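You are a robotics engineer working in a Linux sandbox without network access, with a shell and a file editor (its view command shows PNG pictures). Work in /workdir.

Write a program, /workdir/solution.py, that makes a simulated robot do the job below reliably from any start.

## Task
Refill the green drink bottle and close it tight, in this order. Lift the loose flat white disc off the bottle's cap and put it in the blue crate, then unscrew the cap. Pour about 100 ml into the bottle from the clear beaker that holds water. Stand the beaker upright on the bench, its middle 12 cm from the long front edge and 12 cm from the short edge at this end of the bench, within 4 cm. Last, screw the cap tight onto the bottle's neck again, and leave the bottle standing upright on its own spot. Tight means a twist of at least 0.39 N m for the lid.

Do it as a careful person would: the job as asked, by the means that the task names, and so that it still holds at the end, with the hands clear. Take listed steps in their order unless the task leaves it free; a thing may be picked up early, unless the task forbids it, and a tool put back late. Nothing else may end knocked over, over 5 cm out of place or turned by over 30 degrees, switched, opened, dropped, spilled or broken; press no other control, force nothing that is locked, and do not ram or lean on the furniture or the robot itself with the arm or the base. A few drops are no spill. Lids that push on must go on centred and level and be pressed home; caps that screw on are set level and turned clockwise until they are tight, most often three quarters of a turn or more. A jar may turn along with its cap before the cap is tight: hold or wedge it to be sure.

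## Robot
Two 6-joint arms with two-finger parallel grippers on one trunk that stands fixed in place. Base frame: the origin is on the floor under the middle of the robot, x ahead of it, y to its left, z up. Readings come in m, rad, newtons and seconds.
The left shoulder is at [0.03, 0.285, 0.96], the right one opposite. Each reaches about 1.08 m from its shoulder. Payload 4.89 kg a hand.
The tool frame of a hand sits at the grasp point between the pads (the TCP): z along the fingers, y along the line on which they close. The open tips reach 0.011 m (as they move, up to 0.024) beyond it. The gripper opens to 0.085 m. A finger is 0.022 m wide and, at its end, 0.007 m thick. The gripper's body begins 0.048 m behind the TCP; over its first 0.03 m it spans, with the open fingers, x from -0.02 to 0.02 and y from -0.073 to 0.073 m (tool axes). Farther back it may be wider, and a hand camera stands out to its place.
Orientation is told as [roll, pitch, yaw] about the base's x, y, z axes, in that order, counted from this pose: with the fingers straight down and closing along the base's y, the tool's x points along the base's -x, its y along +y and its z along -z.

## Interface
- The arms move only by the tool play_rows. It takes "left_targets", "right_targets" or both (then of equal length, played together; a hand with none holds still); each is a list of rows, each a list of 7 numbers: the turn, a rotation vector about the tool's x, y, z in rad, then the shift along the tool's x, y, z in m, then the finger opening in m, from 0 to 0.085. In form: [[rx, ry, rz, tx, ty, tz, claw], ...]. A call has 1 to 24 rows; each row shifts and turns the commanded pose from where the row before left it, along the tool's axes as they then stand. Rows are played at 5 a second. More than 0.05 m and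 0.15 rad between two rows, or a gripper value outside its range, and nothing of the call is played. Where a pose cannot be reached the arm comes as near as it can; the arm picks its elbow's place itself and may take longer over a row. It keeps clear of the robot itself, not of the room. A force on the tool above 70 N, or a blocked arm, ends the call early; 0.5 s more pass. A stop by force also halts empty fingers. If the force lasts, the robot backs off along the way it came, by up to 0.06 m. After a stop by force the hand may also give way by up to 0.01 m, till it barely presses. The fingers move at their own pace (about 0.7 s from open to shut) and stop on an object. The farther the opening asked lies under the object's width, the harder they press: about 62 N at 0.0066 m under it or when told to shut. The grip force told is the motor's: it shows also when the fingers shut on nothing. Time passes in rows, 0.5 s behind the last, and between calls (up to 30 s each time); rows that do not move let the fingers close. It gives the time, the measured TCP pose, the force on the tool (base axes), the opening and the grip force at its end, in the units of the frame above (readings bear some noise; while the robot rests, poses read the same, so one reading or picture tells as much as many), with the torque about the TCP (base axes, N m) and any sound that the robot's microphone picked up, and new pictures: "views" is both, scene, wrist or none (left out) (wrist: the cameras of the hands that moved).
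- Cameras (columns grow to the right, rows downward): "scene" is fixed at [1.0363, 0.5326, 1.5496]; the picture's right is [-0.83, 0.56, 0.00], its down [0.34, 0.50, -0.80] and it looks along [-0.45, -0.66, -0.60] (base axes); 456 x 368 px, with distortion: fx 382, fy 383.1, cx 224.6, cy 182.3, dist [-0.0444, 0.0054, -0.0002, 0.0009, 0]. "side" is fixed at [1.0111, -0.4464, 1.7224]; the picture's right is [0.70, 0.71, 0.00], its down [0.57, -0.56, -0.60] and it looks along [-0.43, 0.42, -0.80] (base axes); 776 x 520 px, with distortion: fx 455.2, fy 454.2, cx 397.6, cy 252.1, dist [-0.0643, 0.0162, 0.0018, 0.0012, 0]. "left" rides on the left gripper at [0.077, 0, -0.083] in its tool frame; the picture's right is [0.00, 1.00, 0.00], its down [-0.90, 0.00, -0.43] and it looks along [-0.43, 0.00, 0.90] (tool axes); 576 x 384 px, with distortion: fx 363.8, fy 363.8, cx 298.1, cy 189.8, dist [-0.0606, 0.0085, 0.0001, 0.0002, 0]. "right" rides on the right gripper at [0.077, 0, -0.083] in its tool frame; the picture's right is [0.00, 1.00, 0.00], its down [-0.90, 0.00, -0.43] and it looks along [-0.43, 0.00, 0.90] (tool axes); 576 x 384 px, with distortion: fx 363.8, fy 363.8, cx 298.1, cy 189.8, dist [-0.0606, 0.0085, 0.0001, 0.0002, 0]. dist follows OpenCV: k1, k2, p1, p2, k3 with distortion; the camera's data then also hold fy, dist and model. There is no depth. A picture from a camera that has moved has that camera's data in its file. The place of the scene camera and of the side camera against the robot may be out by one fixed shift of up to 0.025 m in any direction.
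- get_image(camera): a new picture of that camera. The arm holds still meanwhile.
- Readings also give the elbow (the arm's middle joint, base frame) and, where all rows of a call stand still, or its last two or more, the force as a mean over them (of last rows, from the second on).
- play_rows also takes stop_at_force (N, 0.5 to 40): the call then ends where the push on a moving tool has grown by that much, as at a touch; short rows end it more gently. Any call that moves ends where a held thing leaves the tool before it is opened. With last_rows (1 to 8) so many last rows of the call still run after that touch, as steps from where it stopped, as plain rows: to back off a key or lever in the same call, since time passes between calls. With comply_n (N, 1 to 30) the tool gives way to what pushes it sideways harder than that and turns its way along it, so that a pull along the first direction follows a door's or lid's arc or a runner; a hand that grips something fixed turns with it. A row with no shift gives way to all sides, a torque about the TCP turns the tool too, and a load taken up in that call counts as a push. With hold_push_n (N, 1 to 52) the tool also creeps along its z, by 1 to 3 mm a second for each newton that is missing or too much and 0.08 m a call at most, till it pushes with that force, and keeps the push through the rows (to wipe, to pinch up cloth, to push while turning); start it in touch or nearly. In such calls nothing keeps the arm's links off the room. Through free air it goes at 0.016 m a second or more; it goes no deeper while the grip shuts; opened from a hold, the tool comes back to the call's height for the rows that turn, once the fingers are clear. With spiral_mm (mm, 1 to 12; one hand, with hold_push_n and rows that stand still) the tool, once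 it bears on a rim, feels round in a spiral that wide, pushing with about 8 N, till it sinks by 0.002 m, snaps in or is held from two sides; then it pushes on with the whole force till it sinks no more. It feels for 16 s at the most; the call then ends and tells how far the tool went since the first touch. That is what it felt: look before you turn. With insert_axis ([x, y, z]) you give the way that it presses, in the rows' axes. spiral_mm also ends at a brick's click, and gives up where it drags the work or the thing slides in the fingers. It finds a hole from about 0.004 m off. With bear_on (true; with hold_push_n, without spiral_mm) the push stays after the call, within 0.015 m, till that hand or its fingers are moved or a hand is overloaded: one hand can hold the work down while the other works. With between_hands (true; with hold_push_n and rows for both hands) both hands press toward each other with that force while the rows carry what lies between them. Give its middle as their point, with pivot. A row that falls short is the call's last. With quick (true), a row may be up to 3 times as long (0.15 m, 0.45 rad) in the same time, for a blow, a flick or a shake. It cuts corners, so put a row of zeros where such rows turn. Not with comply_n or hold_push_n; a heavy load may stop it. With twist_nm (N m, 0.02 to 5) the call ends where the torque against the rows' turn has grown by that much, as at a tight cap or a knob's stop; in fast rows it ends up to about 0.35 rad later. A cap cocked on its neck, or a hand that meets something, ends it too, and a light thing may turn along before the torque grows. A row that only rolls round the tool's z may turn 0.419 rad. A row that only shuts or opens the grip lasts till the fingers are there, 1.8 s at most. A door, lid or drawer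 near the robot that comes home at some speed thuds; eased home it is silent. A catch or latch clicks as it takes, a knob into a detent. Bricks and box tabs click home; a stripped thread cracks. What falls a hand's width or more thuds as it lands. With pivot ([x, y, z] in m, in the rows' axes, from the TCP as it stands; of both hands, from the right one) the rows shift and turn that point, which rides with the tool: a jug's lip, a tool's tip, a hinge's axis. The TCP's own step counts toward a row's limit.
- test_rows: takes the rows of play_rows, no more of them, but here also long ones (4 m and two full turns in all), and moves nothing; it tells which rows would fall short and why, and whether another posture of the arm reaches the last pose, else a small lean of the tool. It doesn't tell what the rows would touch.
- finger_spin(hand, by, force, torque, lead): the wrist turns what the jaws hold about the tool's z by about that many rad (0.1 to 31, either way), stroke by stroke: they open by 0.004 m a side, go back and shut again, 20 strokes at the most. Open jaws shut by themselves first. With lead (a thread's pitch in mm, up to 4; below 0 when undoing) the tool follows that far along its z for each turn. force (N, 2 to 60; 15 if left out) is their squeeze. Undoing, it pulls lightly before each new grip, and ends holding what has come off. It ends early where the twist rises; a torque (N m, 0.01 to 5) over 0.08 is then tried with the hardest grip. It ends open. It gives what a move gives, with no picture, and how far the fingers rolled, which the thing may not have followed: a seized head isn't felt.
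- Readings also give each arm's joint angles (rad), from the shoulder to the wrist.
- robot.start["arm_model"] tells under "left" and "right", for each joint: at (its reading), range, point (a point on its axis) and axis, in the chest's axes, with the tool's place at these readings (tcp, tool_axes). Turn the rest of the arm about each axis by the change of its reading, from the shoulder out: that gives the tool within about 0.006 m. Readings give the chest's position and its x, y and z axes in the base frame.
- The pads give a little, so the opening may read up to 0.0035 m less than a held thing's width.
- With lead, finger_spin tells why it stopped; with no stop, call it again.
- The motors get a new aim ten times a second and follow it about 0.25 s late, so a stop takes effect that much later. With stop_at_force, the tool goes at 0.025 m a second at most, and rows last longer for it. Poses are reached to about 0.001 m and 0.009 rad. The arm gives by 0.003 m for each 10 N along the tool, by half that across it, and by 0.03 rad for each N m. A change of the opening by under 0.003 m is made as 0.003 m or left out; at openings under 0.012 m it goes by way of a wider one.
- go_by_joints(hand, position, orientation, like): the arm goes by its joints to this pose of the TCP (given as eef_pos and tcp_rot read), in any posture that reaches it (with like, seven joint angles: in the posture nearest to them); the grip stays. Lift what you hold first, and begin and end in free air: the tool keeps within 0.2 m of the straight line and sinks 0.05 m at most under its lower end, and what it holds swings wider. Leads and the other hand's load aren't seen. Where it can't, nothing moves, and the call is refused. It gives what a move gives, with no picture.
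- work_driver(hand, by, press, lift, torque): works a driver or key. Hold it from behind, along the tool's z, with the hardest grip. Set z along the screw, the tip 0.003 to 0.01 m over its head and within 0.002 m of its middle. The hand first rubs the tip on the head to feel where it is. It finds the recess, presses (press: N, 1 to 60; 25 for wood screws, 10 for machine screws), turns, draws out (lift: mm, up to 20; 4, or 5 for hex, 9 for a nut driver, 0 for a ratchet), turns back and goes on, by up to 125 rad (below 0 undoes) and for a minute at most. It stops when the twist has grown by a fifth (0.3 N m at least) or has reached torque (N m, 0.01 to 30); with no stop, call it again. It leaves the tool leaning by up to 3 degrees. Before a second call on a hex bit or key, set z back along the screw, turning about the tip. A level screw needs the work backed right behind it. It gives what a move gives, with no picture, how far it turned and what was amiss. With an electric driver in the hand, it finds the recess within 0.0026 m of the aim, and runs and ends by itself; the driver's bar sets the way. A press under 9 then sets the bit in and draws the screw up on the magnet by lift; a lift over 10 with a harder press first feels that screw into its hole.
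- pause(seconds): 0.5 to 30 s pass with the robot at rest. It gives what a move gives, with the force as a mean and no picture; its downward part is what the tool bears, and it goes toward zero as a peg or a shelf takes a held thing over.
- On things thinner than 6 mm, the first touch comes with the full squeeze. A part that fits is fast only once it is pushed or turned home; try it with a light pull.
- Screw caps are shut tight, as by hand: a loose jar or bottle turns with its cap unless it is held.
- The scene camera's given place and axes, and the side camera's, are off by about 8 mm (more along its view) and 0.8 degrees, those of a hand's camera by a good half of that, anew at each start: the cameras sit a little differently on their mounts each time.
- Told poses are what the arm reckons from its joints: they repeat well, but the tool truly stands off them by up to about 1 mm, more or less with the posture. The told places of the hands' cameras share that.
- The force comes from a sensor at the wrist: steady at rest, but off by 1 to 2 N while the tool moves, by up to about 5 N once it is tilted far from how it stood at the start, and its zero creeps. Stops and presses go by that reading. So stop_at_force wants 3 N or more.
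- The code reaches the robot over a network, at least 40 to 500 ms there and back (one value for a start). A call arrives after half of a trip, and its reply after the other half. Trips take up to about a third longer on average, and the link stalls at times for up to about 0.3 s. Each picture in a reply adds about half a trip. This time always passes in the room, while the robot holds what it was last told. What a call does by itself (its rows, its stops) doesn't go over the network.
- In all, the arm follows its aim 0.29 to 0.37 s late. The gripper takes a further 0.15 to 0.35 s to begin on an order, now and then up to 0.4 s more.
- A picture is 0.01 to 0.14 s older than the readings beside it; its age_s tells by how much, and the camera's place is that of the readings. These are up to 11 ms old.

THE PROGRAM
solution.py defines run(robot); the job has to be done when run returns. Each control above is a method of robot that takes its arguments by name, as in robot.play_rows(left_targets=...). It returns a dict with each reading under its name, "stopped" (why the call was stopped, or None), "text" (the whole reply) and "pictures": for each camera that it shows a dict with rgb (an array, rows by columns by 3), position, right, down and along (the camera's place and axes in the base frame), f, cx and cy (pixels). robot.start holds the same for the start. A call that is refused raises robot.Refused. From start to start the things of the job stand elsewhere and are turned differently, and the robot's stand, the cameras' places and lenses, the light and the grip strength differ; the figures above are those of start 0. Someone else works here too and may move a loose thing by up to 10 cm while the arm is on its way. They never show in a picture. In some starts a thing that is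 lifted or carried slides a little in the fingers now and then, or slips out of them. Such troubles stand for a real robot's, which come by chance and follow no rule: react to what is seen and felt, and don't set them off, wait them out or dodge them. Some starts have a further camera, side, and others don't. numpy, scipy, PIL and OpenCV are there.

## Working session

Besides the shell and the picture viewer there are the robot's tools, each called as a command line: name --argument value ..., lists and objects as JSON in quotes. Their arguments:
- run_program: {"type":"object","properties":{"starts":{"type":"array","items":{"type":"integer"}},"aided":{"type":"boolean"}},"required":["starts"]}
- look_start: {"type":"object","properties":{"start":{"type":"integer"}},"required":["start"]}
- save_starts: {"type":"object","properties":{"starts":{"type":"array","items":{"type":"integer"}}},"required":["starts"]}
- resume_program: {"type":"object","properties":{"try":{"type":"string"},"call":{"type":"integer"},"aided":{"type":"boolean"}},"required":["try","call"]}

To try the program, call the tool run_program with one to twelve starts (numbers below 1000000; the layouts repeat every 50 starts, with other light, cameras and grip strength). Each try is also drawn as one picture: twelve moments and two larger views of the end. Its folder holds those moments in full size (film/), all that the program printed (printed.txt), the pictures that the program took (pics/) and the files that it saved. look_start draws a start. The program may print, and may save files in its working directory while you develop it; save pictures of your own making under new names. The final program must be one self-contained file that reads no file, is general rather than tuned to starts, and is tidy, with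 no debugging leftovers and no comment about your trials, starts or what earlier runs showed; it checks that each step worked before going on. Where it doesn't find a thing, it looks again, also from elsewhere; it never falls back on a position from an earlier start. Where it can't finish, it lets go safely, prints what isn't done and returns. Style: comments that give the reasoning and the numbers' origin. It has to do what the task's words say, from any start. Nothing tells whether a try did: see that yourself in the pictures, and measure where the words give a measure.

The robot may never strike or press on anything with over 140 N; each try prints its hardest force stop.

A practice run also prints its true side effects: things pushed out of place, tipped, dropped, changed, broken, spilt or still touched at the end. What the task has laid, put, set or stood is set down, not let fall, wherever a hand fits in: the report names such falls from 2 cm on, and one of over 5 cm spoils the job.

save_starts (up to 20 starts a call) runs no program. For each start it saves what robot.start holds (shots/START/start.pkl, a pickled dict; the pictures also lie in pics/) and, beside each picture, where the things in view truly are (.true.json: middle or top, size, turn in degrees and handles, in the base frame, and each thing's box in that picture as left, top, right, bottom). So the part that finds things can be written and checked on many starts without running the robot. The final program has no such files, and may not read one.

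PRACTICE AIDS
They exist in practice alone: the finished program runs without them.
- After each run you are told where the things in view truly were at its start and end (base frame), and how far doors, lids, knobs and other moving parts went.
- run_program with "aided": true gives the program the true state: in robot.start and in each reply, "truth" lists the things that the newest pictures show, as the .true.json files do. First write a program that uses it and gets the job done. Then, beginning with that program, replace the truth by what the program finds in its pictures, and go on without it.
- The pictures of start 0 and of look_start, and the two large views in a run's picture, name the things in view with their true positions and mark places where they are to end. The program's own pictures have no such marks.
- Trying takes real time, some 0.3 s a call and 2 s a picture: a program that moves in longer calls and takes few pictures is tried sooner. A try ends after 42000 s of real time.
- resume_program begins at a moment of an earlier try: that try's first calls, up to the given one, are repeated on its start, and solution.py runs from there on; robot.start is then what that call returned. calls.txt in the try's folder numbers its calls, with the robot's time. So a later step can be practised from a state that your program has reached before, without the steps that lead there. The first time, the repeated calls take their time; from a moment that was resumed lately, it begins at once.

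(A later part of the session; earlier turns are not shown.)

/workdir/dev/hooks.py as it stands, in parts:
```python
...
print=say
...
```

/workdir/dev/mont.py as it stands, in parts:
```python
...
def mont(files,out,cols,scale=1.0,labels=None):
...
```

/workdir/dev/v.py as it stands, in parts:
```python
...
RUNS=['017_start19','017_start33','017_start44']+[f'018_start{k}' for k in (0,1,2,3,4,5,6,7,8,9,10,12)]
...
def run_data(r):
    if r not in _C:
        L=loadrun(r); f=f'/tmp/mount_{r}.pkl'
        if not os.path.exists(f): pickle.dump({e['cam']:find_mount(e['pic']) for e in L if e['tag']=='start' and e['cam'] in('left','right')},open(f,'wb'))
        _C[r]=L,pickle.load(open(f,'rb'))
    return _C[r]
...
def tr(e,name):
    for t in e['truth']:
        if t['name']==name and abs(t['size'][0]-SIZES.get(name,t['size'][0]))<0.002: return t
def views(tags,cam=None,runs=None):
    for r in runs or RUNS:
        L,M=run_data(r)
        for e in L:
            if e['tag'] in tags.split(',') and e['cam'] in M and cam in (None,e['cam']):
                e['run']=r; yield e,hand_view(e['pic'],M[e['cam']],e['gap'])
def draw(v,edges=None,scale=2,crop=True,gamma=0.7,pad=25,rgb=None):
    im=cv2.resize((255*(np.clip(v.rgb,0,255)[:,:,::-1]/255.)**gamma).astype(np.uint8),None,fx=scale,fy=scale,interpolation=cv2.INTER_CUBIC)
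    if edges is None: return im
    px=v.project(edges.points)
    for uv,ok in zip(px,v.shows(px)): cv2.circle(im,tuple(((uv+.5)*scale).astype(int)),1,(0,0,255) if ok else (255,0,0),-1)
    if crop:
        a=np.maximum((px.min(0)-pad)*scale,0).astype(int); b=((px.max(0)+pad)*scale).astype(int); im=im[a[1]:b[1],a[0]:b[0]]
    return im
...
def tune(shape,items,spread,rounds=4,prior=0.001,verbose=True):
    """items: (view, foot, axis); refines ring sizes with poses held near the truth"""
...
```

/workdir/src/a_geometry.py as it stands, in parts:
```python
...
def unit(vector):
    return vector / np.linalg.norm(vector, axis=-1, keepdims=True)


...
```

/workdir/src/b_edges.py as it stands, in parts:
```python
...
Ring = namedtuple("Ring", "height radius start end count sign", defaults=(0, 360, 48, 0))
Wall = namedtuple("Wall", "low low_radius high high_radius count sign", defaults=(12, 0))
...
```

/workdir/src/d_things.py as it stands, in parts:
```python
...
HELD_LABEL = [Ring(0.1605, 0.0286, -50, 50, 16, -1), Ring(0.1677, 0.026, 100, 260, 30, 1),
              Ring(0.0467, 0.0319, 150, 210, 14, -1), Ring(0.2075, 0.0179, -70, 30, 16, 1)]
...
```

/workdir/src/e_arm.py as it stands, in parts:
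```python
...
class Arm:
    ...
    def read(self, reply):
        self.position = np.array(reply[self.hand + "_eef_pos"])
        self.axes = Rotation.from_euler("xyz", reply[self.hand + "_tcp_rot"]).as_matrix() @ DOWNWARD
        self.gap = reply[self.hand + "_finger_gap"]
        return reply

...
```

```bash
cd /workdir && for s in 0 4 5; do echo == $s; cat $(find runs/019_start$s -name log.txt) | cut -c1-220; done; ls runs/019_start4 runs/019_start4/*| head -40
```

```text
== 0
   0.0 EXP 2 {'lean': 25, 'head': 4, 'rows': 19, 'beyond': 0.007}
   8.7    find survey/locate_beaker GLASS [940.3  69.9 780. ] 1.0
   8.7    find survey/locate_beaker BEAKER [ 1.2 -0.2 -0.1] 0.79
  14.0    find disc_to_crate/pick_disc COVERED_BOTTLE [-2.9 -1.2  1.6] 0.89
  14.0    find disc_to_crate/pick_disc DISC [-2.3 -1.3  0.5] 0.94
  18.2    find disc_to_crate/pick_disc DISC [-0.9 -0.5 -0.5] 1.0
  20.2    find disc_to_crate/pick_disc DISC [-0.9 -0.5 -0.3] 0.82
  48.2    disc_to_crate play_rows {'stop_at_force': 5} stopped in row 16 (right hand): the force on the tool change p [ 732.4 -240.7  800. ] F [0.5, -0.1, 1.0] M 0.03 
  52.7    find disc_to_crate DISC [-1.3 -1.1  0.4] 0.95
  59.6    find pick_bottle BOTTLE [-2.4 -1.1  0.6] 0.97
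  63.0    find pick_bottle BOTTLE [-0.9 -0.5 -0. ] 0.95
  65.2    find pick_bottle BOTTLE [-0.7 -0.5  0. ] 0.89
  80.7    held unscrew/present_bottle bottle True 0.54 moved [0.  0.1 2.1] [0.1 0.2 0.4] err [-0.8 -0.1 -1.4] tilt 0.4 0
  83.2    held unscrew/present_bottle bottle True 0.54 moved [ 0.3  0.  -0.5] [-0.  -0.2 -0.1] err [-0.2 -0.4 -0.2] tilt 0.6 1
  86.6    find unscrew CAP_TOP [ 0.4 -1.2 -0.6] 0.92
 126.4    unscrew/<genexpr>/spin finger_spin {'hand': 'left', 'by': -12, 'force': 40, 'lead': -4} it has come off its thread and is still held p [ 580.2  100.3 1169.6] F [0.2, -0.2, 0.0] M -0.01 -6.475
 140.9    held lay_cap cap True 0.98 moved [-0.7  0.5 -0.1] [ 0.8 -0.2  0. ] err [-0.2  0.1  0.8] tilt 0.9 0
 145.7    lay_cap play_rows {'stop_at_force': 4} stopped in row 8 (left hand): the force on the tool changed  p [818.5  45.3 802.9] F [0.5, 0.2, 0.9] M 0.01 
 152.7    find pick_beaker/locate_beaker GLASS [940.4  69.9 780. ] 0.97
 152.7    find pick_beaker/locate_beaker BEAKER [ 1.4 -0.3 -0.1] 0.83
 156.7    find pick_beaker BEAKER [ 0.3  0.3 -1.7] 0.86
 158.7    find pick_beaker BEAKER [ 0.3  0.6 -1.4] 0.65
 176.6    held pour beaker True 0.78 moved [-1.2  0.1  2.2] [-0.4  0.1  0. ] err [ 1.3 -0.4 -3.2] tilt 25.0 25
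 183.2    held pour/present_bottle bottle True 0.67 moved [-0.4 -0.3  0.8] [0.1 0.2 0.5] err [-0.6  1.  -0.5] tilt 25.2 24
 188.8    held pour beaker True 0.72 moved [ 0.4  0.3 -0. ] [0.3 0.2 0. ] err [ 1.8 -1.3 -3. ] tilt 49.6 49
 201.8 POURED 105.0 of 100 water 261 onset 58.7 offset [ 0.7 -0.8  0. ]
 219.8    held stand_beaker beaker True 0.85 moved [-0.2 -0.4 -0.1] [-0.3 -0.3 -0. ] err [-0.   0.3 -3.7] tilt 0.6 1
 224.0    stand_beaker play_rows {'stop_at_force': 3} stopped in row 8 (left hand): the force on the tool changed  p [696.5 113.8 894.9] F [0.5, -0.6, -2.3] M 0.03 
 227.7    find stand_beaker BEAKER [-0.2  0.3 -0.6] 0.73
 232.2    find seat_cap/pick_cap CAP [ 0.5 -0.6 -0. ] 1.0
 234.6    find seat_cap/pick_cap CAP [ 0.4 -0.7 -0. ] 1.0
 236.8    find seat_cap/pick_cap CAP [ 0.2 -0.7 -0.1] 0.95
 246.9 Trying again: the left arm can't reach [0.8 0.1 1.2].
 248.9 Trying again: the left arm can't reach [0.8 0.1 1.2].
 251.0 Trying again: the left arm can't reach [0.8 0.1 1.2].
 253.1 Not finished: the left arm can't reach [0.8 0.1 1.2].
== 4
   0.0 EXP 0 {'lean': 0, 'head': 8, 'rows': 11, 'beyond': 0.003}
   9.7    find survey/locate_beaker GLASS [940.2 120.3 780. ] 1.0
   9.7    find survey/locate_beaker BEAKER [ 1.1 -0.4 -0. ] 0.85
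  15.1    find disc_to_crate/pick_disc COVERED_BOTTLE [-1.9 -1.9  2.1] 0.93
  15.1    find disc_to_crate/pick_disc DISC [-1.4 -1.5  1. ] 0.94
  19.4    find disc_to_crate/pick_disc DISC [-0.6 -1.6  0.9] 1.0
  21.5    find disc_to_crate/pick_disc DISC [-0.6 -1.4  0.7] 0.81
  31.0 Trying again: the right arm can't reach [ 1.  -0.1  1.1].
  32.2 Trying again: the right arm can't reach [ 1.  -0.1  1.1].
  52.1    disc_to_crate play_rows {'stop_at_force': 5} stopped in row 15 (right hand): the force on the tool change p [ 769.9 -162.2  806.2] F [-0.5, -0.8, 0.2] M 0.01 
  56.7    find disc_to_crate DISC [ 0.2 -1.5  0.4] 0.96
  64.0    find pick_bottle BOTTLE [ 0.9 -1.5  1.4] 0.92
  67.6    find pick_bottle BOTTLE [ 0.7 -1.   0.7] 0.92
  69.8    find pick_bottle BOTTLE [ 0.5 -1.2  0.7] 0.9
  86.7    held unscrew/present_bottle bottle True 0.74 moved [-0.2 -0.2  0.9] [-0.   0.2 -0.1] err [-0.8  0.5  0.5] tilt 0.2 0
  90.3    find unscrew CAP_TOP [ 0.8  0.3 -0. ] 0.9
 130.2    unscrew/<genexpr>/spin finger_spin {'hand': 'left', 'by': -12, 'force': 40, 'lead': -4} it has come off its thread and is still held p [ 580.4  101.1 1167.3] F [-0.1, 0.4, -0.9] M 0.0 -6.475
 145.4    held lay_cap cap True 0.98 moved [ 0.   0.2 -0.4] [-0.6  0.1  0. ] err [0.9 0.9 0.5] tilt 0.9 1
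 149.5    lay_cap play_rows {'stop_at_force': 4} stopped in row 8 (left hand): the force on the tool changed  p [798.4 135.6 803.2] F [0.3, 0.2, 1.1] M 0.02 
 156.5    find pick_beaker/locate_beaker GLASS [940.5 120.1 780. ] 0.99
 156.5    find pick_beaker/locate_beaker BEAKER [ 1.4 -0.6 -0.1] 0.8
 161.8    find pick_beaker BEAKER [ 0.7  0.  -0.5] 0.71
 163.9    find pick_beaker BEAKER [ 0.7  0.3 -0.8] 0.83
 182.8    held pour beaker True 0.9 moved [ 0.5 -0.3 -0.5] [0.2 0.1 0. ] err [ 0.4  0.1 -0.4] tilt 25.0 25
 190.4    held pour/present_bottle bottle True 0.81 moved [-0.2 -0.   0.4] [ 0.2 -0.   0.6] err [-0.1  0.2 -0. ] tilt 0.7 1
 195.6    held pour beaker True 0.81 moved [-0.4 -0.   0.3] [-0.1 -0.3 -0. ] err [-0.3  0.2 -1. ] tilt 42.0 42
 206.3 POURED 151.9 of 100 water 336 onset 51.3 offset [1.6 0.2 0. ]
 224.6    held stand_beaker beaker True 0.77 moved [-0.2 -0.2 -0.1] [-0.1 -0.3 -0. ] err [ 0.1  0.5 -0.5] tilt 0.1 0
 229.8    stand_beaker play_rows {'stop_at_force': 3} stopped in row 7 (left hand): the force on the tool changed  p [695.9 163.7 895.6] F [-0.2, 1.4, -1.0] M 0.03 
 233.4    find stand_beaker BEAKER [ 1.   0.9 -1.4] 0.76
 238.1    find seat_cap/pick_cap CAP [ 0.7 -0.4 -0. ] 0.97
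 240.5    find seat_cap/pick_cap CAP [ 0.5 -0.  -0. ] 1.0
 242.8    find seat_cap/pick_cap CAP [ 0.5  0.3 -0.5] 0.98
 254.5 Trying again: the left arm can't reach [0.8 0.1 1.2].
 255.5 Trying again: the left arm can't reach [0.8 0.1 1.2].
 269.5    held seat_cap/present_bottle bottle True 0.77 moved [-0.  -0.1 -0.2] [0.1 0.1 0.2] err [-0.2  1.   0.2] tilt 0.4 1
 272.8    held seat_cap cap True 0.89 moved [ 0.8 -0.4 -0.9] [-0.1  0.3  0. ] err [-0.   0.8  0.2] tilt 0.5 0
 276.0    seat_cap play_rows {'stop_at_force': 4} stopped in row 5 (left hand): the force on the tool changed  p [ 581.1  101.7 1170.6] F [0.1, 0.4, 0.1] M -0.02 
 283.5    seat_cap play_rows {'hold_push_n': 8, 'spiral_mm': 4} stopped in row 4 (left hand): it sank and bears again, or is p [ 580.4  104.7 1159.3] F [-0.3, 0.0, 1.0] M -0.02 
 287.9    seat_cap play_rows {'hold_push_n': 6, 'twist_nm': 0.15} None p [ 581.1  103.1 1155.4] F [1.3, -2.1, 5.1] M 0.02 
 304.3    tighten/spin finger_spin {'hand': 'left', 'by': 8, 'force': 30, 'lead': 4, 'torque': 0.55} the twist at the wrist rose to the torque asked for p [ 581.3  103.5 1155.1] F [-0.1, 0.6, 0.3] M -0.01 1.082
 307.5    tighten play_rows {'twist_nm': 0.5} stopped in row 4 (left hand): the torque grew by the amount  p [ 581.8  103.  1155.1] F [-0.8, 0.1, -0.4] M 0.12 
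 316.9    held tighten bottle True 0.68 moved [ 0.2  0.  -0.2] [ 0.2 -0.5  0.6] err [-1.3  0.5  4.4] tilt 1.1 2
 323.9    held stand_bottle bottle True 0.56 moved [-8.7 -1.  -1.2] [ 2.3  0.8 12.5] err [-9.4 -4.8 -7. ] tilt 13.0 0
 328.6    stand_bottle play_rows {'stop_at_force': 4} stopped in row 9 (right hand): the force on the tool changed p [957.3 -69.7 924.6] F [-2.4, -2.3, -0.8] M 0.05 
 334.2    find stand_bottle BOTTLE [ 1.2 -0.5  0.6] 0.9
== 5
   0.0 EXP 1 {'lean': 20, 'head': 8, 'rows': 11, 'beyond': 0.004}
   8.6    find survey/locate_beaker GLASS [887.5 121.8 780. ] 1.0
   8.6    find survey/locate_beaker BEAKER [-1.1  1.  -0.1] 0.75
  14.2    find disc_to_crate/pick_disc COVERED_BOTTLE [-1.9  0.2  2.4] 0.95
  14.2    find disc_to_crate/pick_disc DISC [-1.4  0.5  1.3] 0.99
  18.5    find disc_to_crate/pick_disc DISC [-0.7  1.  -0.1] 1.0
  20.7    find disc_to_crate/pick_disc DISC [-0.6  0.8  0.6] 0.83
  42.1 Not finished: the crate is nowhere to be seen.
runs/019_start4/calls.txt
runs/019_start4/film.png
runs/019_start4/log.pkl
runs/019_start4/log.txt
runs/019_start4/printed.txt
runs/019_start4/solution.py

runs/019_start4:
calls.txt
film
film.png
log.pkl
log.txt
pics
printed.txt
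solution.py

runs/019_start4/film:
00_0s.png
01_19s.png
02_36s.png
03_52s.png
04_75s.png
05_93s.png
06_147s.png
07_176s.png
08_209s.png
09_236s.png
10_284s.png
11_335s.png

runs/019_start4/pics:
000_left.json
000_left.png
000_right.json
000_right.png
000_scene.json
000_scene.png
000_side.json
000_side.png
```

View /workdir/runs/019_start4/film.png

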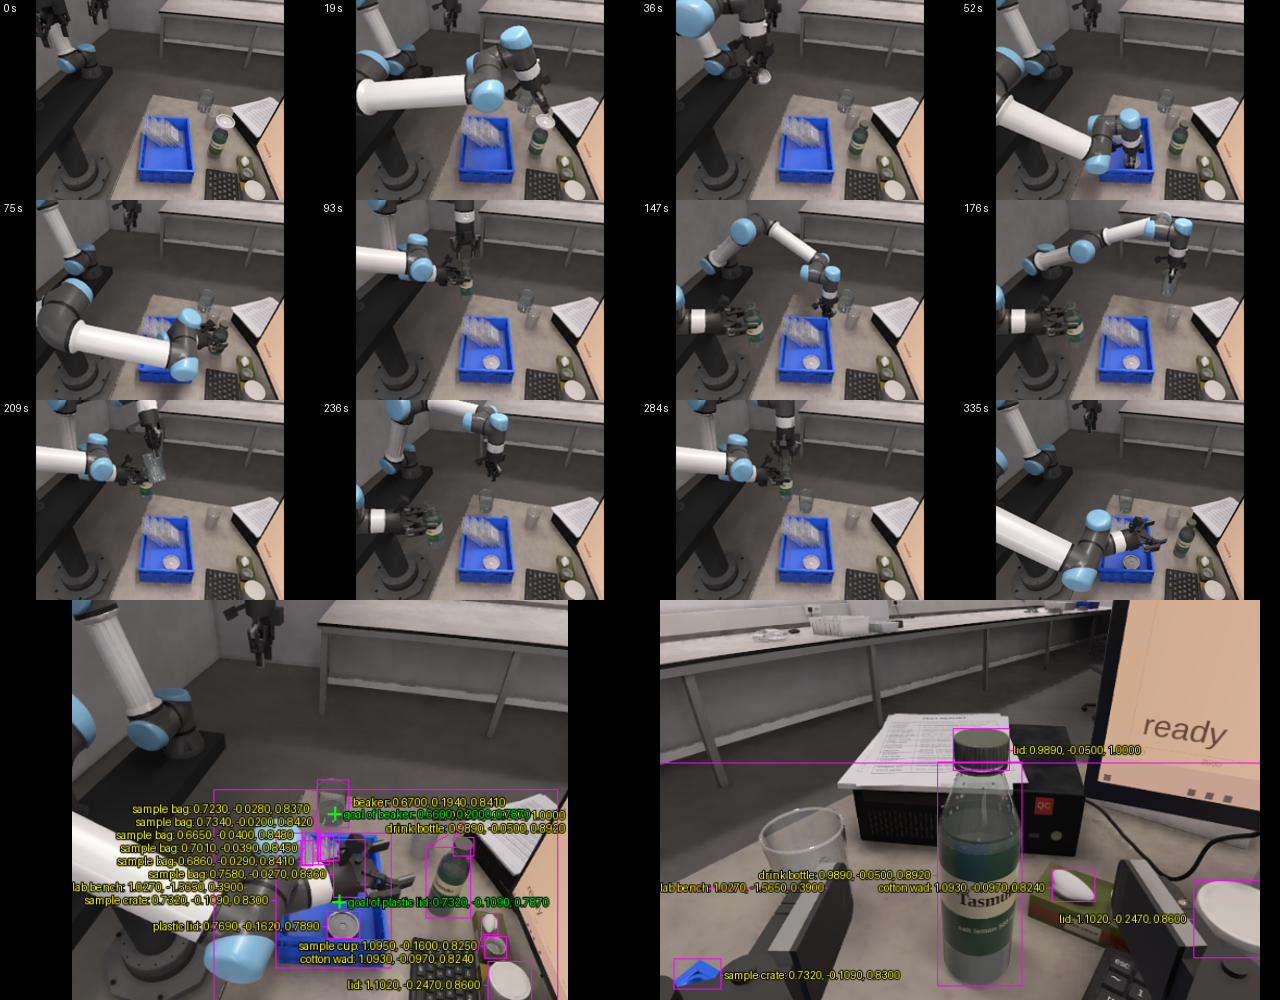

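```bash
cd /workdir && cat runs/019_start4/calls.txt | cut -c1-140 | head -150; cat dev/mont.py dev/logs.py
```

```text
1 2.8 s play_rows
2 3.0 s get_image
3 5.3 s play_rows
4 7.7 s play_rows
5 7.9 s get_image
6 9.7 s play_rows
7 9.8 s get_image
8 12.7 s play_rows
9 15.1 s play_rows
10 15.3 s get_image
11 19.4 s play_rows
12 19.6 s get_image
13 21.5 s play_rows
14 21.6 s get_image
15 22.8 s play_rows
16 25.8 s play_rows
17 27.4 s play_rows
18 29.6 s play_rows
19 31.0 s play_rows
20 32.2 s play_rows
21 33.1 s play_rows
22 36.4 s play_rows
23 36.5 s get_image
24 38.7 s play_rows
25 38.8 s get_image
26 41.2 s play_rows
27 43.6 s play_rows
28 48.4 s play_rows
29 52.1 s play_rows
30 53.7 s play_rows
31 56.7 s play_rows
32 56.8 s get_image
33 59.4 s play_rows
34 63.0 s go_by_joints
35 64.0 s play_rows
36 64.2 s get_image
37 67.6 s play_rows
38 67.8 s get_image
39 69.8 s play_rows
40 69.9 s get_image
41 71.1 s play_rows
42 74.9 s play_rows
43 76.5 s play_rows
44 78.3 s play_rows
45 81.1 s play_rows
46 85.7 s play_rows
47 86.7 s play_rows
48 86.8 s get_image
49 90.3 s play_rows
50 90.4 s get_image
51 91.5 s play_rows
52 92.5 s play_rows
53 94.7 s play_rows
54 96.7 s play_rows
55 130.2 s finger_spin
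56 131.4 s play_rows
57 133.6 s play_rows
58 135.8 s play_rows
59 139.2 s play_rows
60 142.8 s play_rows
61 145.4 s play_rows
62 145.5 s get_image
63 147.3 s play_rows
64 149.5 s play_rows
65 151.1 s play_rows
66 153.7 s play_rows
67 156.5 s play_rows
68 156.6 s get_image
69 157.5 s test_rows
70 157.6 s test_rows
71 157.8 s test_rows
72 157.9 s test_rows
73 158.0 s test_rows
74 158.2 s test_rows
75 161.8 s play_rows
76 161.9 s get_image
77 163.9 s play_rows
78 164.0 s get_image
79 165.2 s play_rows
80 168.6 s play_rows
81 170.2 s play_rows
82 171.8 s play_rows
83 171.9 s get_image
84 176.2 s play_rows
85 180.0 s play_rows
86 182.8 s play_rows
87 182.9 s get_image
88 187.2 s play_rows
89 189.4 s play_rows
90 190.4 s play_rows
91 190.5 s get_image
92 193.4 s play_rows
93 195.6 s play_rows
94 195.8 s get_image
95 198.0 s play_rows
96 200.2 s pause
97 204.2 s play_rows
98 206.3 s pause
99 206.4 s get_image
100 206.7 s get_image
101 208.9 s play_rows
102 210.9 s play_rows
103 213.1 s play_rows
104 216.5 s play_rows
105 219.3 s play_rows
106 219.5 s test_rows
107 222.4 s play_rows
108 224.6 s play_rows
109 224.7 s get_image
110 226.7 s play_rows
111 227.7 s play_rows
112 229.8 s play_rows
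113 231.6 s play_rows
114 233.4 s play_rows
115 233.5 s get_image
116 235.7 s play_rows
117 238.1 s play_rows
118 238.2 s get_image
119 240.5 s play_rows
120 240.7 s get_image
121 242.8 s play_rows
122 242.9 s get_image
123 244.1 s play_rows
124 247.3 s play_rows
125 249.5 s play_rows
126 252.1 s play_rows
127 254.5 s play_rows
128 255.5 s play_rows
129 256.5 s play_rows
130 258.9 s play_rows
131 262.7 s play_rows
132 266.1 s play_rows
133 268.3 s play_rows
134 269.5 s play_rows
135 269.6 s get_image
136 271.8 s play_rows
137 272.8 s play_rows
138 273.0 s get_image
139 274.4 s play_rows
140 276.0 s play_rows
141 283.5 s play_rows
142 287.9 s play_rows
143 304.3 s finger_spin
144 306.1 s play_rows
145 307.5 s play_rows
146 309.1 s play_rows
147 310.1 s play_rows
148 313.5 s play_rows
149 316.9 s play_rows
150 317.0 s get_image
import sys,cv2,numpy as np
def mont(files,out,cols,scale=1.0,labels=None):
    ims=[cv2.imread(f) if isinstance(f,str) else f for f in files]
    ims=[cv2.resize(i,None,fx=scale,fy=scale,interpolation=cv2.INTER_AREA if scale<1 else cv2.INTER_CUBIC) for i in ims]
    h=max(i.shape[0] for i in ims); w=max(i.shape[1] for i in ims)
    rows=(len(ims)+cols-1)//cols
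    M=np.zeros((rows*h,cols*w,3),np.uint8)
    for k,i in enumerate(ims):
        r,c=divmod(k,cols); M[r*h:r*h+i.shape[0],c*w:c*w+i.shape[1]]=i
        if labels: cv2.putText(M,str(labels[k]),(c*w+3,r*h+14),0,0.5,(0,255,255),1)
    cv2.imwrite(out,M)
if __name__=='__main__':
    mont(sys.argv[4:],sys.argv[1],int(sys.argv[2]),float(sys.argv[3]),labels=[f.replace('/pics','')[-28:] for f in sys.argv[4:]])
def loadcam(png):
    import json
    c=json.load(open(png[:-4]+'.json'))
    for k in ('position','right','down','along','dist'): c[k]=np.array(c[k],float)
    c['rgb']=cv2.imread(png)[:,:,::-1].copy(); return c
import pickle,glob,sys,numpy as np,cv2
sys.path.insert(0,'/workdir/dev')
from mont import mont
def load(run): return pickle.load(open(glob.glob(f'/workdir/runs/{run}*/**/log.pkl',recursive=True)[0],'rb'))
def show(run,tags,cols=4,scale=0.85,out='/tmp/m.png'):
    E=[e for e in load(run) if e['tag'] in tags]
    mont([e['pic']['rgb'][:,:,::-1].copy() for e in E],out,cols,scale,[e['tag'] for e in E])
if __name__=='__main__':
    show(sys.argv[1],sys.argv[2].split(','),*(int(sys.argv[3]),float(sys.argv[4])) if len(sys.argv)>3 else ())
```

```bash
cd /workdir && cat > /tmp/t1.py <<'E'
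exec(open('/workdir/dev/v.py').read())
from collections import Counter
c=Counter()
for r in RUNS+['019_start0','019_start4']:
    L,M=run_data(r)
    for e in L:
        if e['cam']=='right': c[e['tag']]+=1
print(c)
L,M=run_data('018_start7')
e=[e for e in L if e['cam']=='right'][-2]
print(e['tag'],tr(e,'drink bottle'),tr(e,'lid'))
E
python3 /tmp/t1.py
```

```text
Counter({'start': 17, 'survey': 17, 'disc far': 15, 'disc near': 15, 'disc gripped': 15, 'disc lifted': 15, 'over crate': 15, 'at crate': 15, 'disc laid': 15, 'flipped': 15, 'bottle far': 15, 'bottle near': 15, 'bottle gripped': 15, 'bottle lifted': 15, 'bottle work': 15, 'bottle open': 15, 'bottle parked': 15, 'bottle back': 14, 'beaker by bottle': 14, 'beaker over': 14, 'bottle for cap': 14, 'cap screwed': 14, 'cap tried': 14, 'bottle over home': 14, 'end': 14, 'cap started': 12, 'disc_to_crate/pick_disc': 6, 'disc_to_crate': 6, 'pick_bottle': 6, 'unscrew/present_bottle': 3, 'pour/present_bottle': 2, 'pour': 2, 'stand_bottle': 2, 'lost': 1, 'seat_cap/present_bottle': 1, 'tighten': 1})
bottle over home {'name': 'drink bottle', 'centre': [0.912, -0.066, 1.035], 'size': [0.064, 0.064, 0.225], 'yaw': -40.0, 'tilt': 7, 'foot_top_z': [0.919, 1.151]} None
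```

```bash
cd /workdir && cat > /tmp/t2.py <<'E'
exec(open('/workdir/dev/v.py').read())
ims=[]
for e,v in views('bottle work,cap tried,bottle over home','right',RUNS[:3]+['018_start7','018_start9']):
    im=draw(v,scale=1,gamma=0.6)[:,170:430]; cv2.putText(im,e['tag']+e['run'][-3:],(2,375),0,.45,(0,255,255)); ims.append(im)
for e,v in views('tighten,stand_bottle','right',['019_start4']):
    im=draw(v,scale=1,gamma=0.6)[:,170:430]; ims.append(im)
mont(ims[:15],'/tmp/m.png',5,1.1)
E
python3 /tmp/t2.py
```

```text
(no output)
```

View /tmp/m.png

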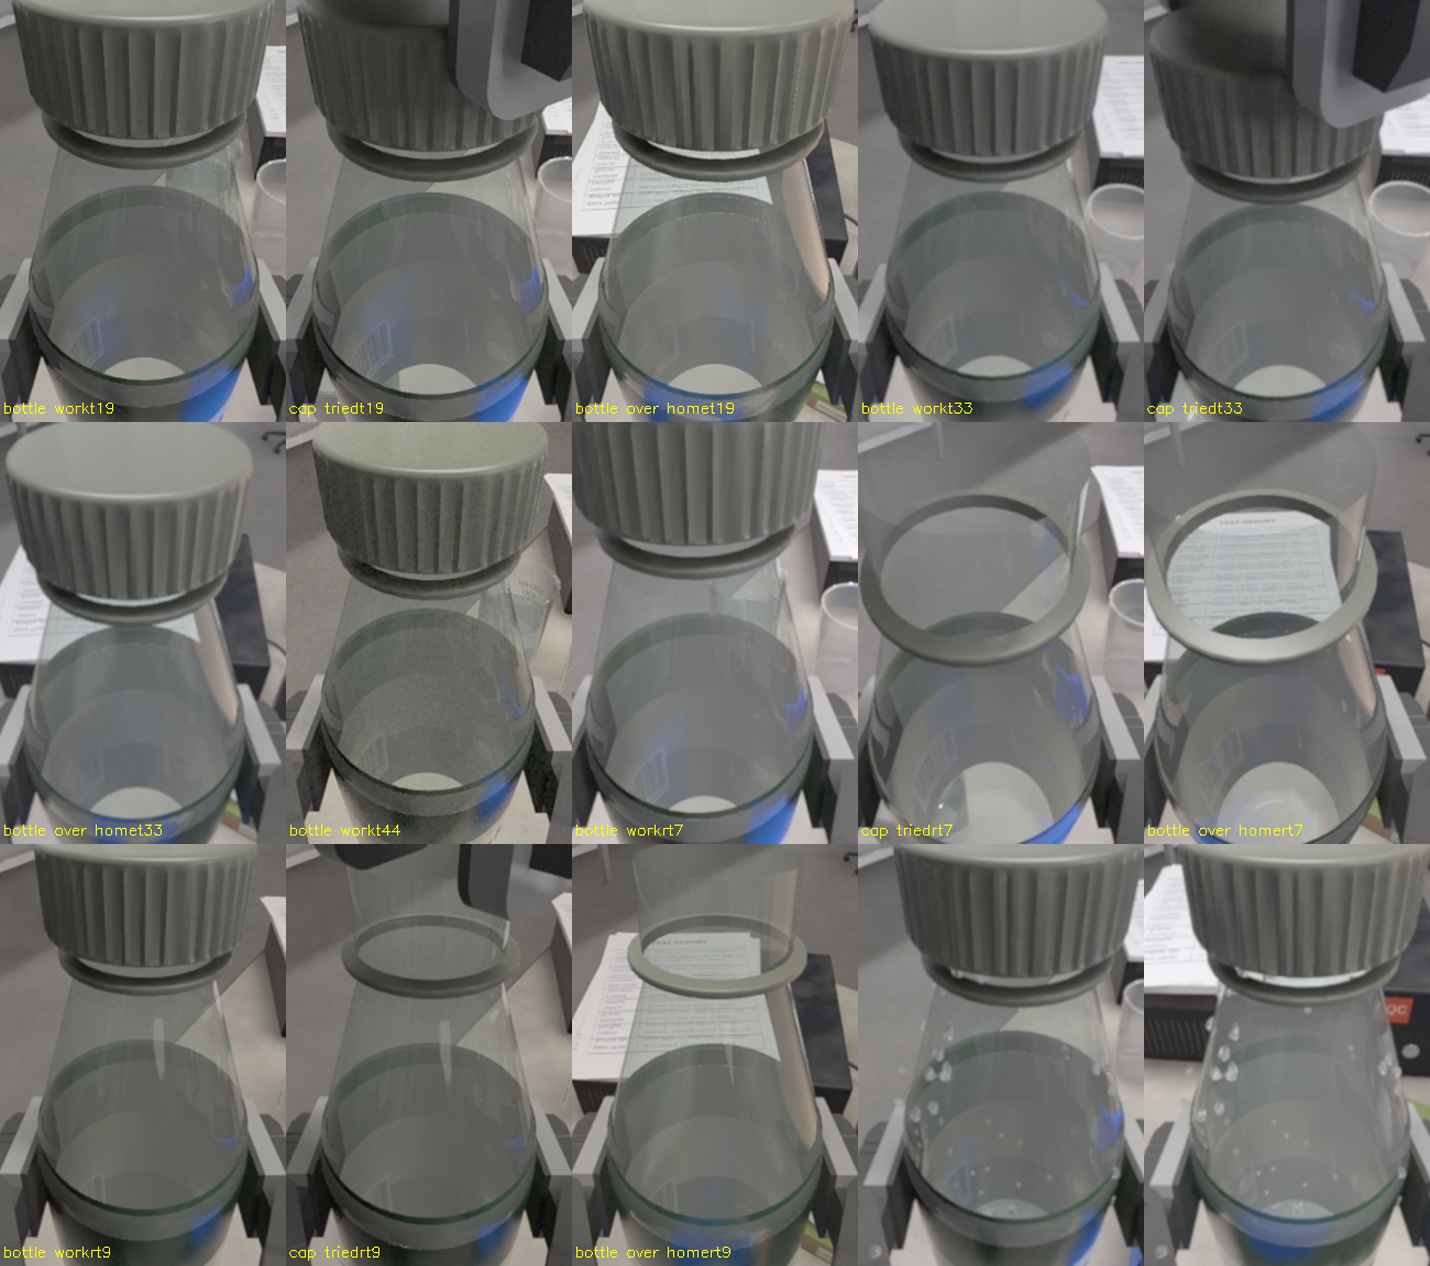

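```bash
cd /workdir && cat > /tmp/t3.py <<'E'
exec(open('/workdir/dev/v.py').read())
def shut(tags,runs=None):
    out=[]
    for e,v in views(tags,'right',runs):
        b,l=tr(e,'drink bottle'),tr(e,'lid')
        if b and l and np.linalg.norm(np.subtract(l['centre'],b['centre']))<0.111:
            ax=unit(np.subtract(l['centre'],b['centre'])); out.append((v,np.array(b['centre'])-0.1125*ax,ax,0.18,e))
    return out
I=shut('bottle work,bottle lifted,bottle over home')+shut('unscrew/present_bottle,tighten,stand_bottle',['019_start0','019_start4'])
print(len(I),[round(np.linalg.norm(np.subtract(tr(i[4],'lid')['centre'],tr(i[4],'drink bottle')['centre']))*1000,1) for i in I])
S=HELD_LABEL+[Ring(0.2135,0.0187,-60,60,20,1),Ring(0.2098,0.0153,-30,30,10,-1),Ring(0.2275,0.0186,-70,70,20,-1),Wall(0.215,0.019,0.225,0.019,8),Wall(0.17,0.027,0.196,0.0187,10),Ring(0.150,0.0303,-45,45,12),Ring(0.1605,0.0286,-40,40,12,-1),Ring(0.150,0.0303,130,230,12),Ring(0.1288,0.032,140,220,12)]
ims=tune(S,[i[:4] for i in I],[.001]*3+[.01]*2,rounds=5,prior=0.002)
mont(ims[::5][:10],'/tmp/m.png',5,0.55)
E
python3 /tmp/t3.py
```

```text
47 [np.float64(108.0), np.float64(108.0), np.float64(108.0), np.float64(107.0), np.float64(107.0), np.float64(108.0), np.float64(108.0), np.float64(107.0), np.float64(108.0), np.float64(108.0), np.float64(108.0), np.float64(108.0), np.float64(107.0), np.float64(108.0), np.float64(107.0), np.float64(108.1), np.float64(108.0), np.float64(108.0), np.float64(108.0), np.float64(108.0), np.float64(108.0), np.float64(108.0), np.float64(108.0), np.float64(108.0), np.float64(108.0), np.float64(107.0), np.float64(108.0), np.float64(107.0), np.float64(107.1), np.float64(108.1), np.float64(108.0), np.float64(108.0), np.float64(108.0), np.float64(107.2), np.float64(108.7), np.float64(108.0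), np.float64(108.0), np.float64(107.0), np.float64(108.0), np.float64(108.0), np.float64(108.0), np.float64(107.0), np.float64(108.0), np.float64(108.0), np.float64(107.0), np.float64(108.0), np.float64(108.0)]
   Ring [158.9  28.3] (-50, 50, 16, -1) shown 0.93 hit 0.95 (min 0.67) w 1.00 0899999999999987
   Ring [167.4  26.1] (100, 260, 30, 1) shown 0.99 hit 0.78 (min 0.17) w 0.88 233556788899889998999999888654
   Ring [49.6 30.5] (150, 210, 14, -1) shown 1.00 hit 0.91 (min 0.00) w 0.93 77899999999998
   Ring [207.2  17.7] (-70, 30, 16, 1) shown 1.00 hit 0.80 (min 0.38) w 0.93 4555568999999999
   Ring [213.1  18.8] (-60, 60, 20, 1) shown 1.00 hit 0.59 (min 0.40) w 0.67 88520489999998620010
   Ring [209.7  15.6] (-30, 30, 10, -1) shown 1.00 hit 0.94 (min 0.00) w 1.00 7999999998
   Ring [227.2  18.8] (-70, 70, 20, -1) shown 0.72 hit 0.37 (min 0.00) w 0.48 34201111122342234223
   Wall [215.   19.1 225.   19.1] (8, 0) shown 0.93 hit 0.76 (min 0.00) w 0.87 6666645357888999
   Wall [170.   25.6 196.   18.4] (10, 0) shown 0.87 hit 0.37 (min 0.11) w 0.59 03443232352101346441
   Ring [147.6  29.9] (-45, 45, 12, 0) shown 0.85 hit 0.93 (min 0.50) w 1.00 698886678788
   Ring [159.   28.3] (-40, 40, 12, -1) shown 0.99 hit 0.97 (min 0.67) w 0.99 999999999999
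   Ring [150.1  30.3] (130, 230, 12, 0) shown 1.00 hit 0.24 (min 0.00) w 0.22 333311012222
   Ring [131.   30.2] (140, 220, 12, 0) shown 1.00 hit 0.76 (min 0.00) w 0.51 345579999998
  pose sd [0.87 1.13 0.78 5.86 7.48] max [ 4.06  5.38  2.02 29.67 32.64]
```

View /tmp/m.png

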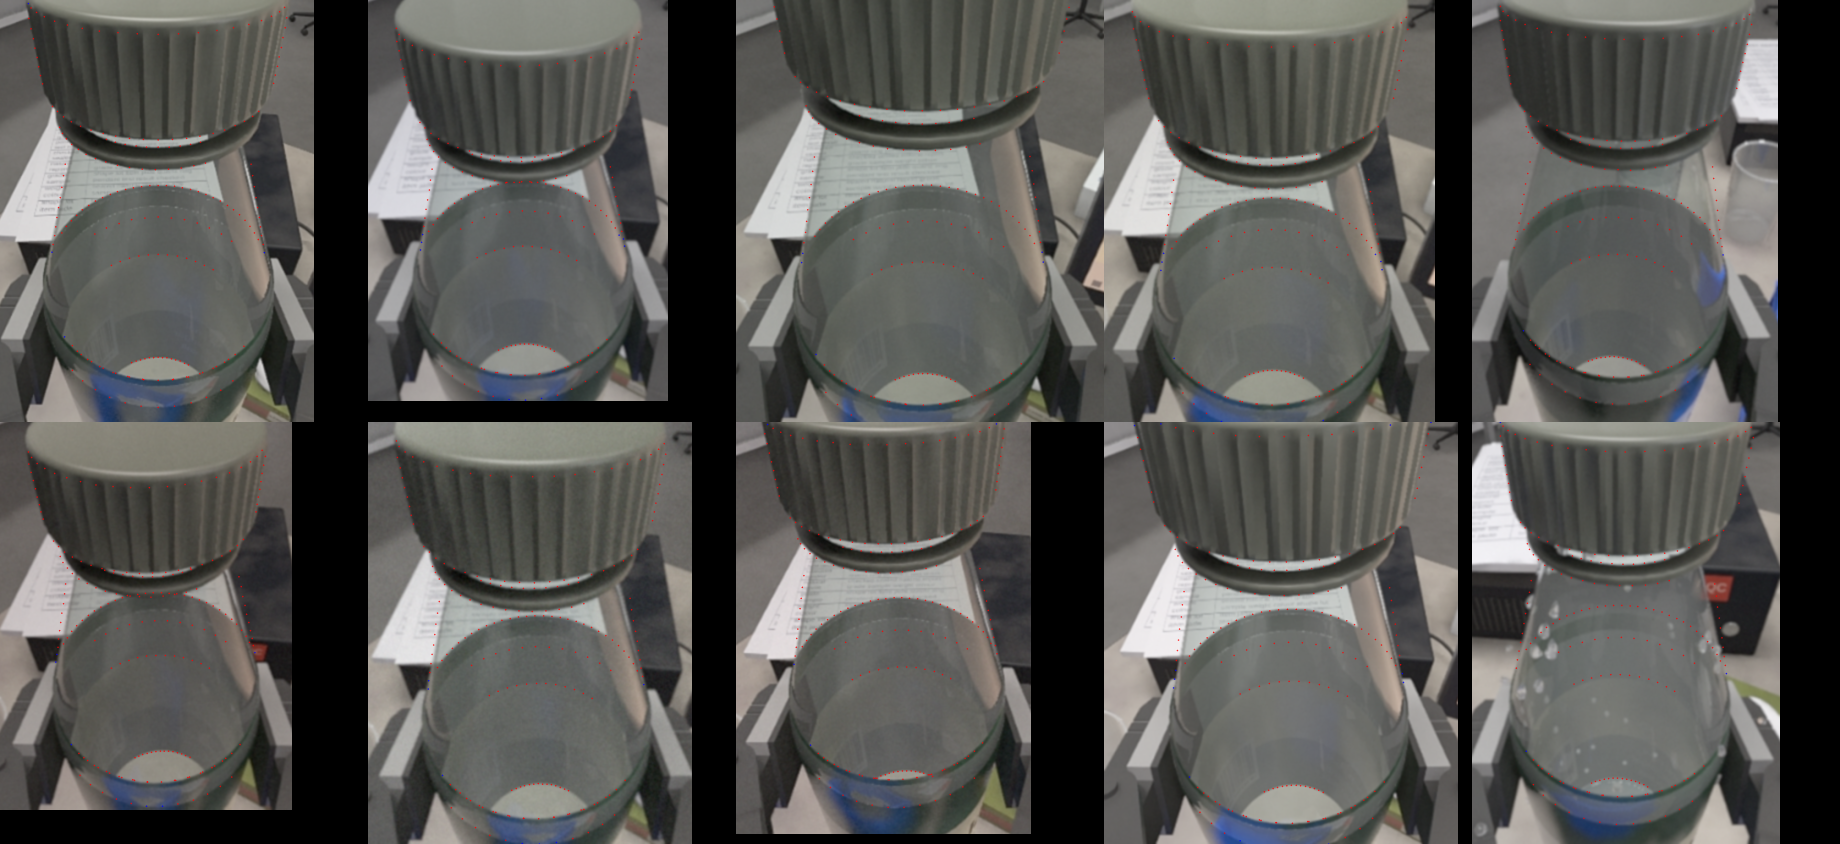

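```bash
cd /workdir && cat > dev/heldb.py <<'E'
def shut(tags,runs=None):
    out=[]
    for e,v in views(tags,'right',runs):
        b,l=tr(e,'drink bottle'),tr(e,'lid')
        if b and l and np.linalg.norm(np.subtract(l['centre'],b['centre']))<0.111:
            ax=unit(np.subtract(l['centre'],b['centre'])) if b['tilt']>0 else Z; out.append((v,np.array(b['centre'])-0.1125*ax,ax,0.18,e))
    return out
def opened(tags,runs=None,maxtilt=0):
    return [(v,np.array(tr(e,'drink bottle')['centre'])-.1125*Z,Z,.18,e) for e,v in views(tags,'right',runs) if tr(e,'drink bottle') and tr(e,'drink bottle')['tilt']<=maxtilt]
E
cat > /tmp/t3.py <<'E'
exec(open('/workdir/dev/v.py').read()); exec(open('/workdir/dev/heldb.py').read())
I=shut('bottle work,bottle lifted,bottle over home')+shut('unscrew/present_bottle,tighten,stand_bottle',['019_start0','019_start4'])
I=[i for i in I if tr(i[4],'drink bottle')['tilt']<2]
O=opened('bottle open,bottle parked,bottle back'); print(len(I),len(O))
LB=[Ring(0.1595,0.0283,-50,50,16,-1), Ring(0.1674,0.0261,115,245,24,1), Ring(0.048,0.031,150,210,14,-1), Ring(0.2073,0.0177,-50,40,16,1), Ring(0.148,0.0299,-45,45,12), Ring(0.130,0.031,150,220,10),Ring(0.2097,0.0155,-30,30,10)]
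S=LB+[Ring(0.2131,0.0188,-30,30,12,1),Ring(0.2287,0.0183,-60,60,16,-1),Wall(0.216,0.019,0.226,0.019,8)]
ims=tune(S,[i[:4] for i in I],[.001]*3+[.01]*2,rounds=5,prior=0.002)
S=LB+[Ring(0.2098, 0.0175, 80, 280, 24),Ring(0.211, 0.0137, 100, 260, 20),Ring(0.2086, 0.0137, 120, 240, 16, -1)]
ims=tune(S,[i[:4] for i in O],[.001]*3+[.01]*2,rounds=5,prior=0.002)
E
python3 /tmp/t3.py
```

```text
40 26
   Ring [159.1  28.3] (-50, 50, 16, -1) shown 0.93 hit 0.94 (min 0.73) w 0.99 1899999988999987
   Ring [167.6  25.9] (115, 245, 24, 1) shown 1.00 hit 0.85 (min 0.12) w 0.91 557888899889998999999887
   Ring [50.4 30.2] (150, 210, 14, -1) shown 1.00 hit 0.93 (min 0.00) w 0.96 88999999999999
   Ring [207.1  17.5] (-50, 40, 16, 1) shown 1.00 hit 0.92 (min 0.62) w 0.99 6789999999999998
   Ring [147.6  29.8] (-45, 45, 12, 0) shown 0.86 hit 0.93 (min 0.50) w 1.00 698887678888
   Ring [131.   30.3] (150, 220, 10, 0) shown 1.00 hit 0.81 (min 0.10) w 0.56 5579899998
   Ring [209.6  15.4] (-30, 30, 10, 0) shown 1.00 hit 0.99 (min 0.90) w 1.00 9999999999
   Ring [212.6  18. ] (-30, 30, 12, 1) shown 1.00 hit 0.94 (min 0.67) w 0.95 789999999998
   Ring [228.9  19.1] (-60, 60, 16, -1) shown 0.62 hit 0.69 (min 0.00) w 0.89 2213456665564530
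   Wall [216.   19.  226.   19.1] (8, 0) shown 0.90 hit 0.75 (min 0.06) w 0.91 7766565356878888
  pose sd [1.04 1.23 0.58 6.   6.69] max [ 4.7   6.19  1.78 32.77 32.36]
   Ring [160.   28.4] (-50, 50, 16, -1) shown 0.92 hit 0.82 (min 0.00) w 0.99 0667898988987666
   Ring [168.2  25.5] (115, 245, 24, 1) shown 1.00 hit 0.90 (min 0.58) w 0.96 689999999888888899999988
   Ring [50.2 30.4] (150, 210, 14, -1) shown 1.00 hit 0.96 (min 0.71) w 0.97 88999999999998
   Ring [207.7  17.9] (-50, 40, 16, 1) shown 1.00 hit 0.82 (min 0.56) w 0.98 4689999997999843
   Ring [148.6  29.9] (-45, 45, 12, 0) shown 0.83 hit 0.87 (min 0.50) w 1.00 576887788766
   Ring [131.   30.5] (150, 220, 10, 0) shown 1.00 hit 0.79 (min 0.50) w 0.57 3567899998
   Ring [210.   15.7] (-30, 30, 10, 0) shown 1.00 hit 0.86 (min 0.60) w 0.87 8999999873
   Ring [209.9  17. ] (80, 280, 24, 0) shown 1.00 hit 0.54 (min 0.17) w 0.90 458667664334543125788654
   Ring [211.1  13.5] (100, 260, 20, 0) shown 1.00 hit 0.88 (min 0.30) w 0.98 79999899997898899985
   Ring [208.5  13.6] (120, 240, 16, -1) shown 1.00 hit 0.84 (min 0.06) w 0.86 7777788888888899
  pose sd [0.68 0.82 0.62 3.94 3.5 ] max [1.52 1.98 1.39 6.97 7.6 ]
```

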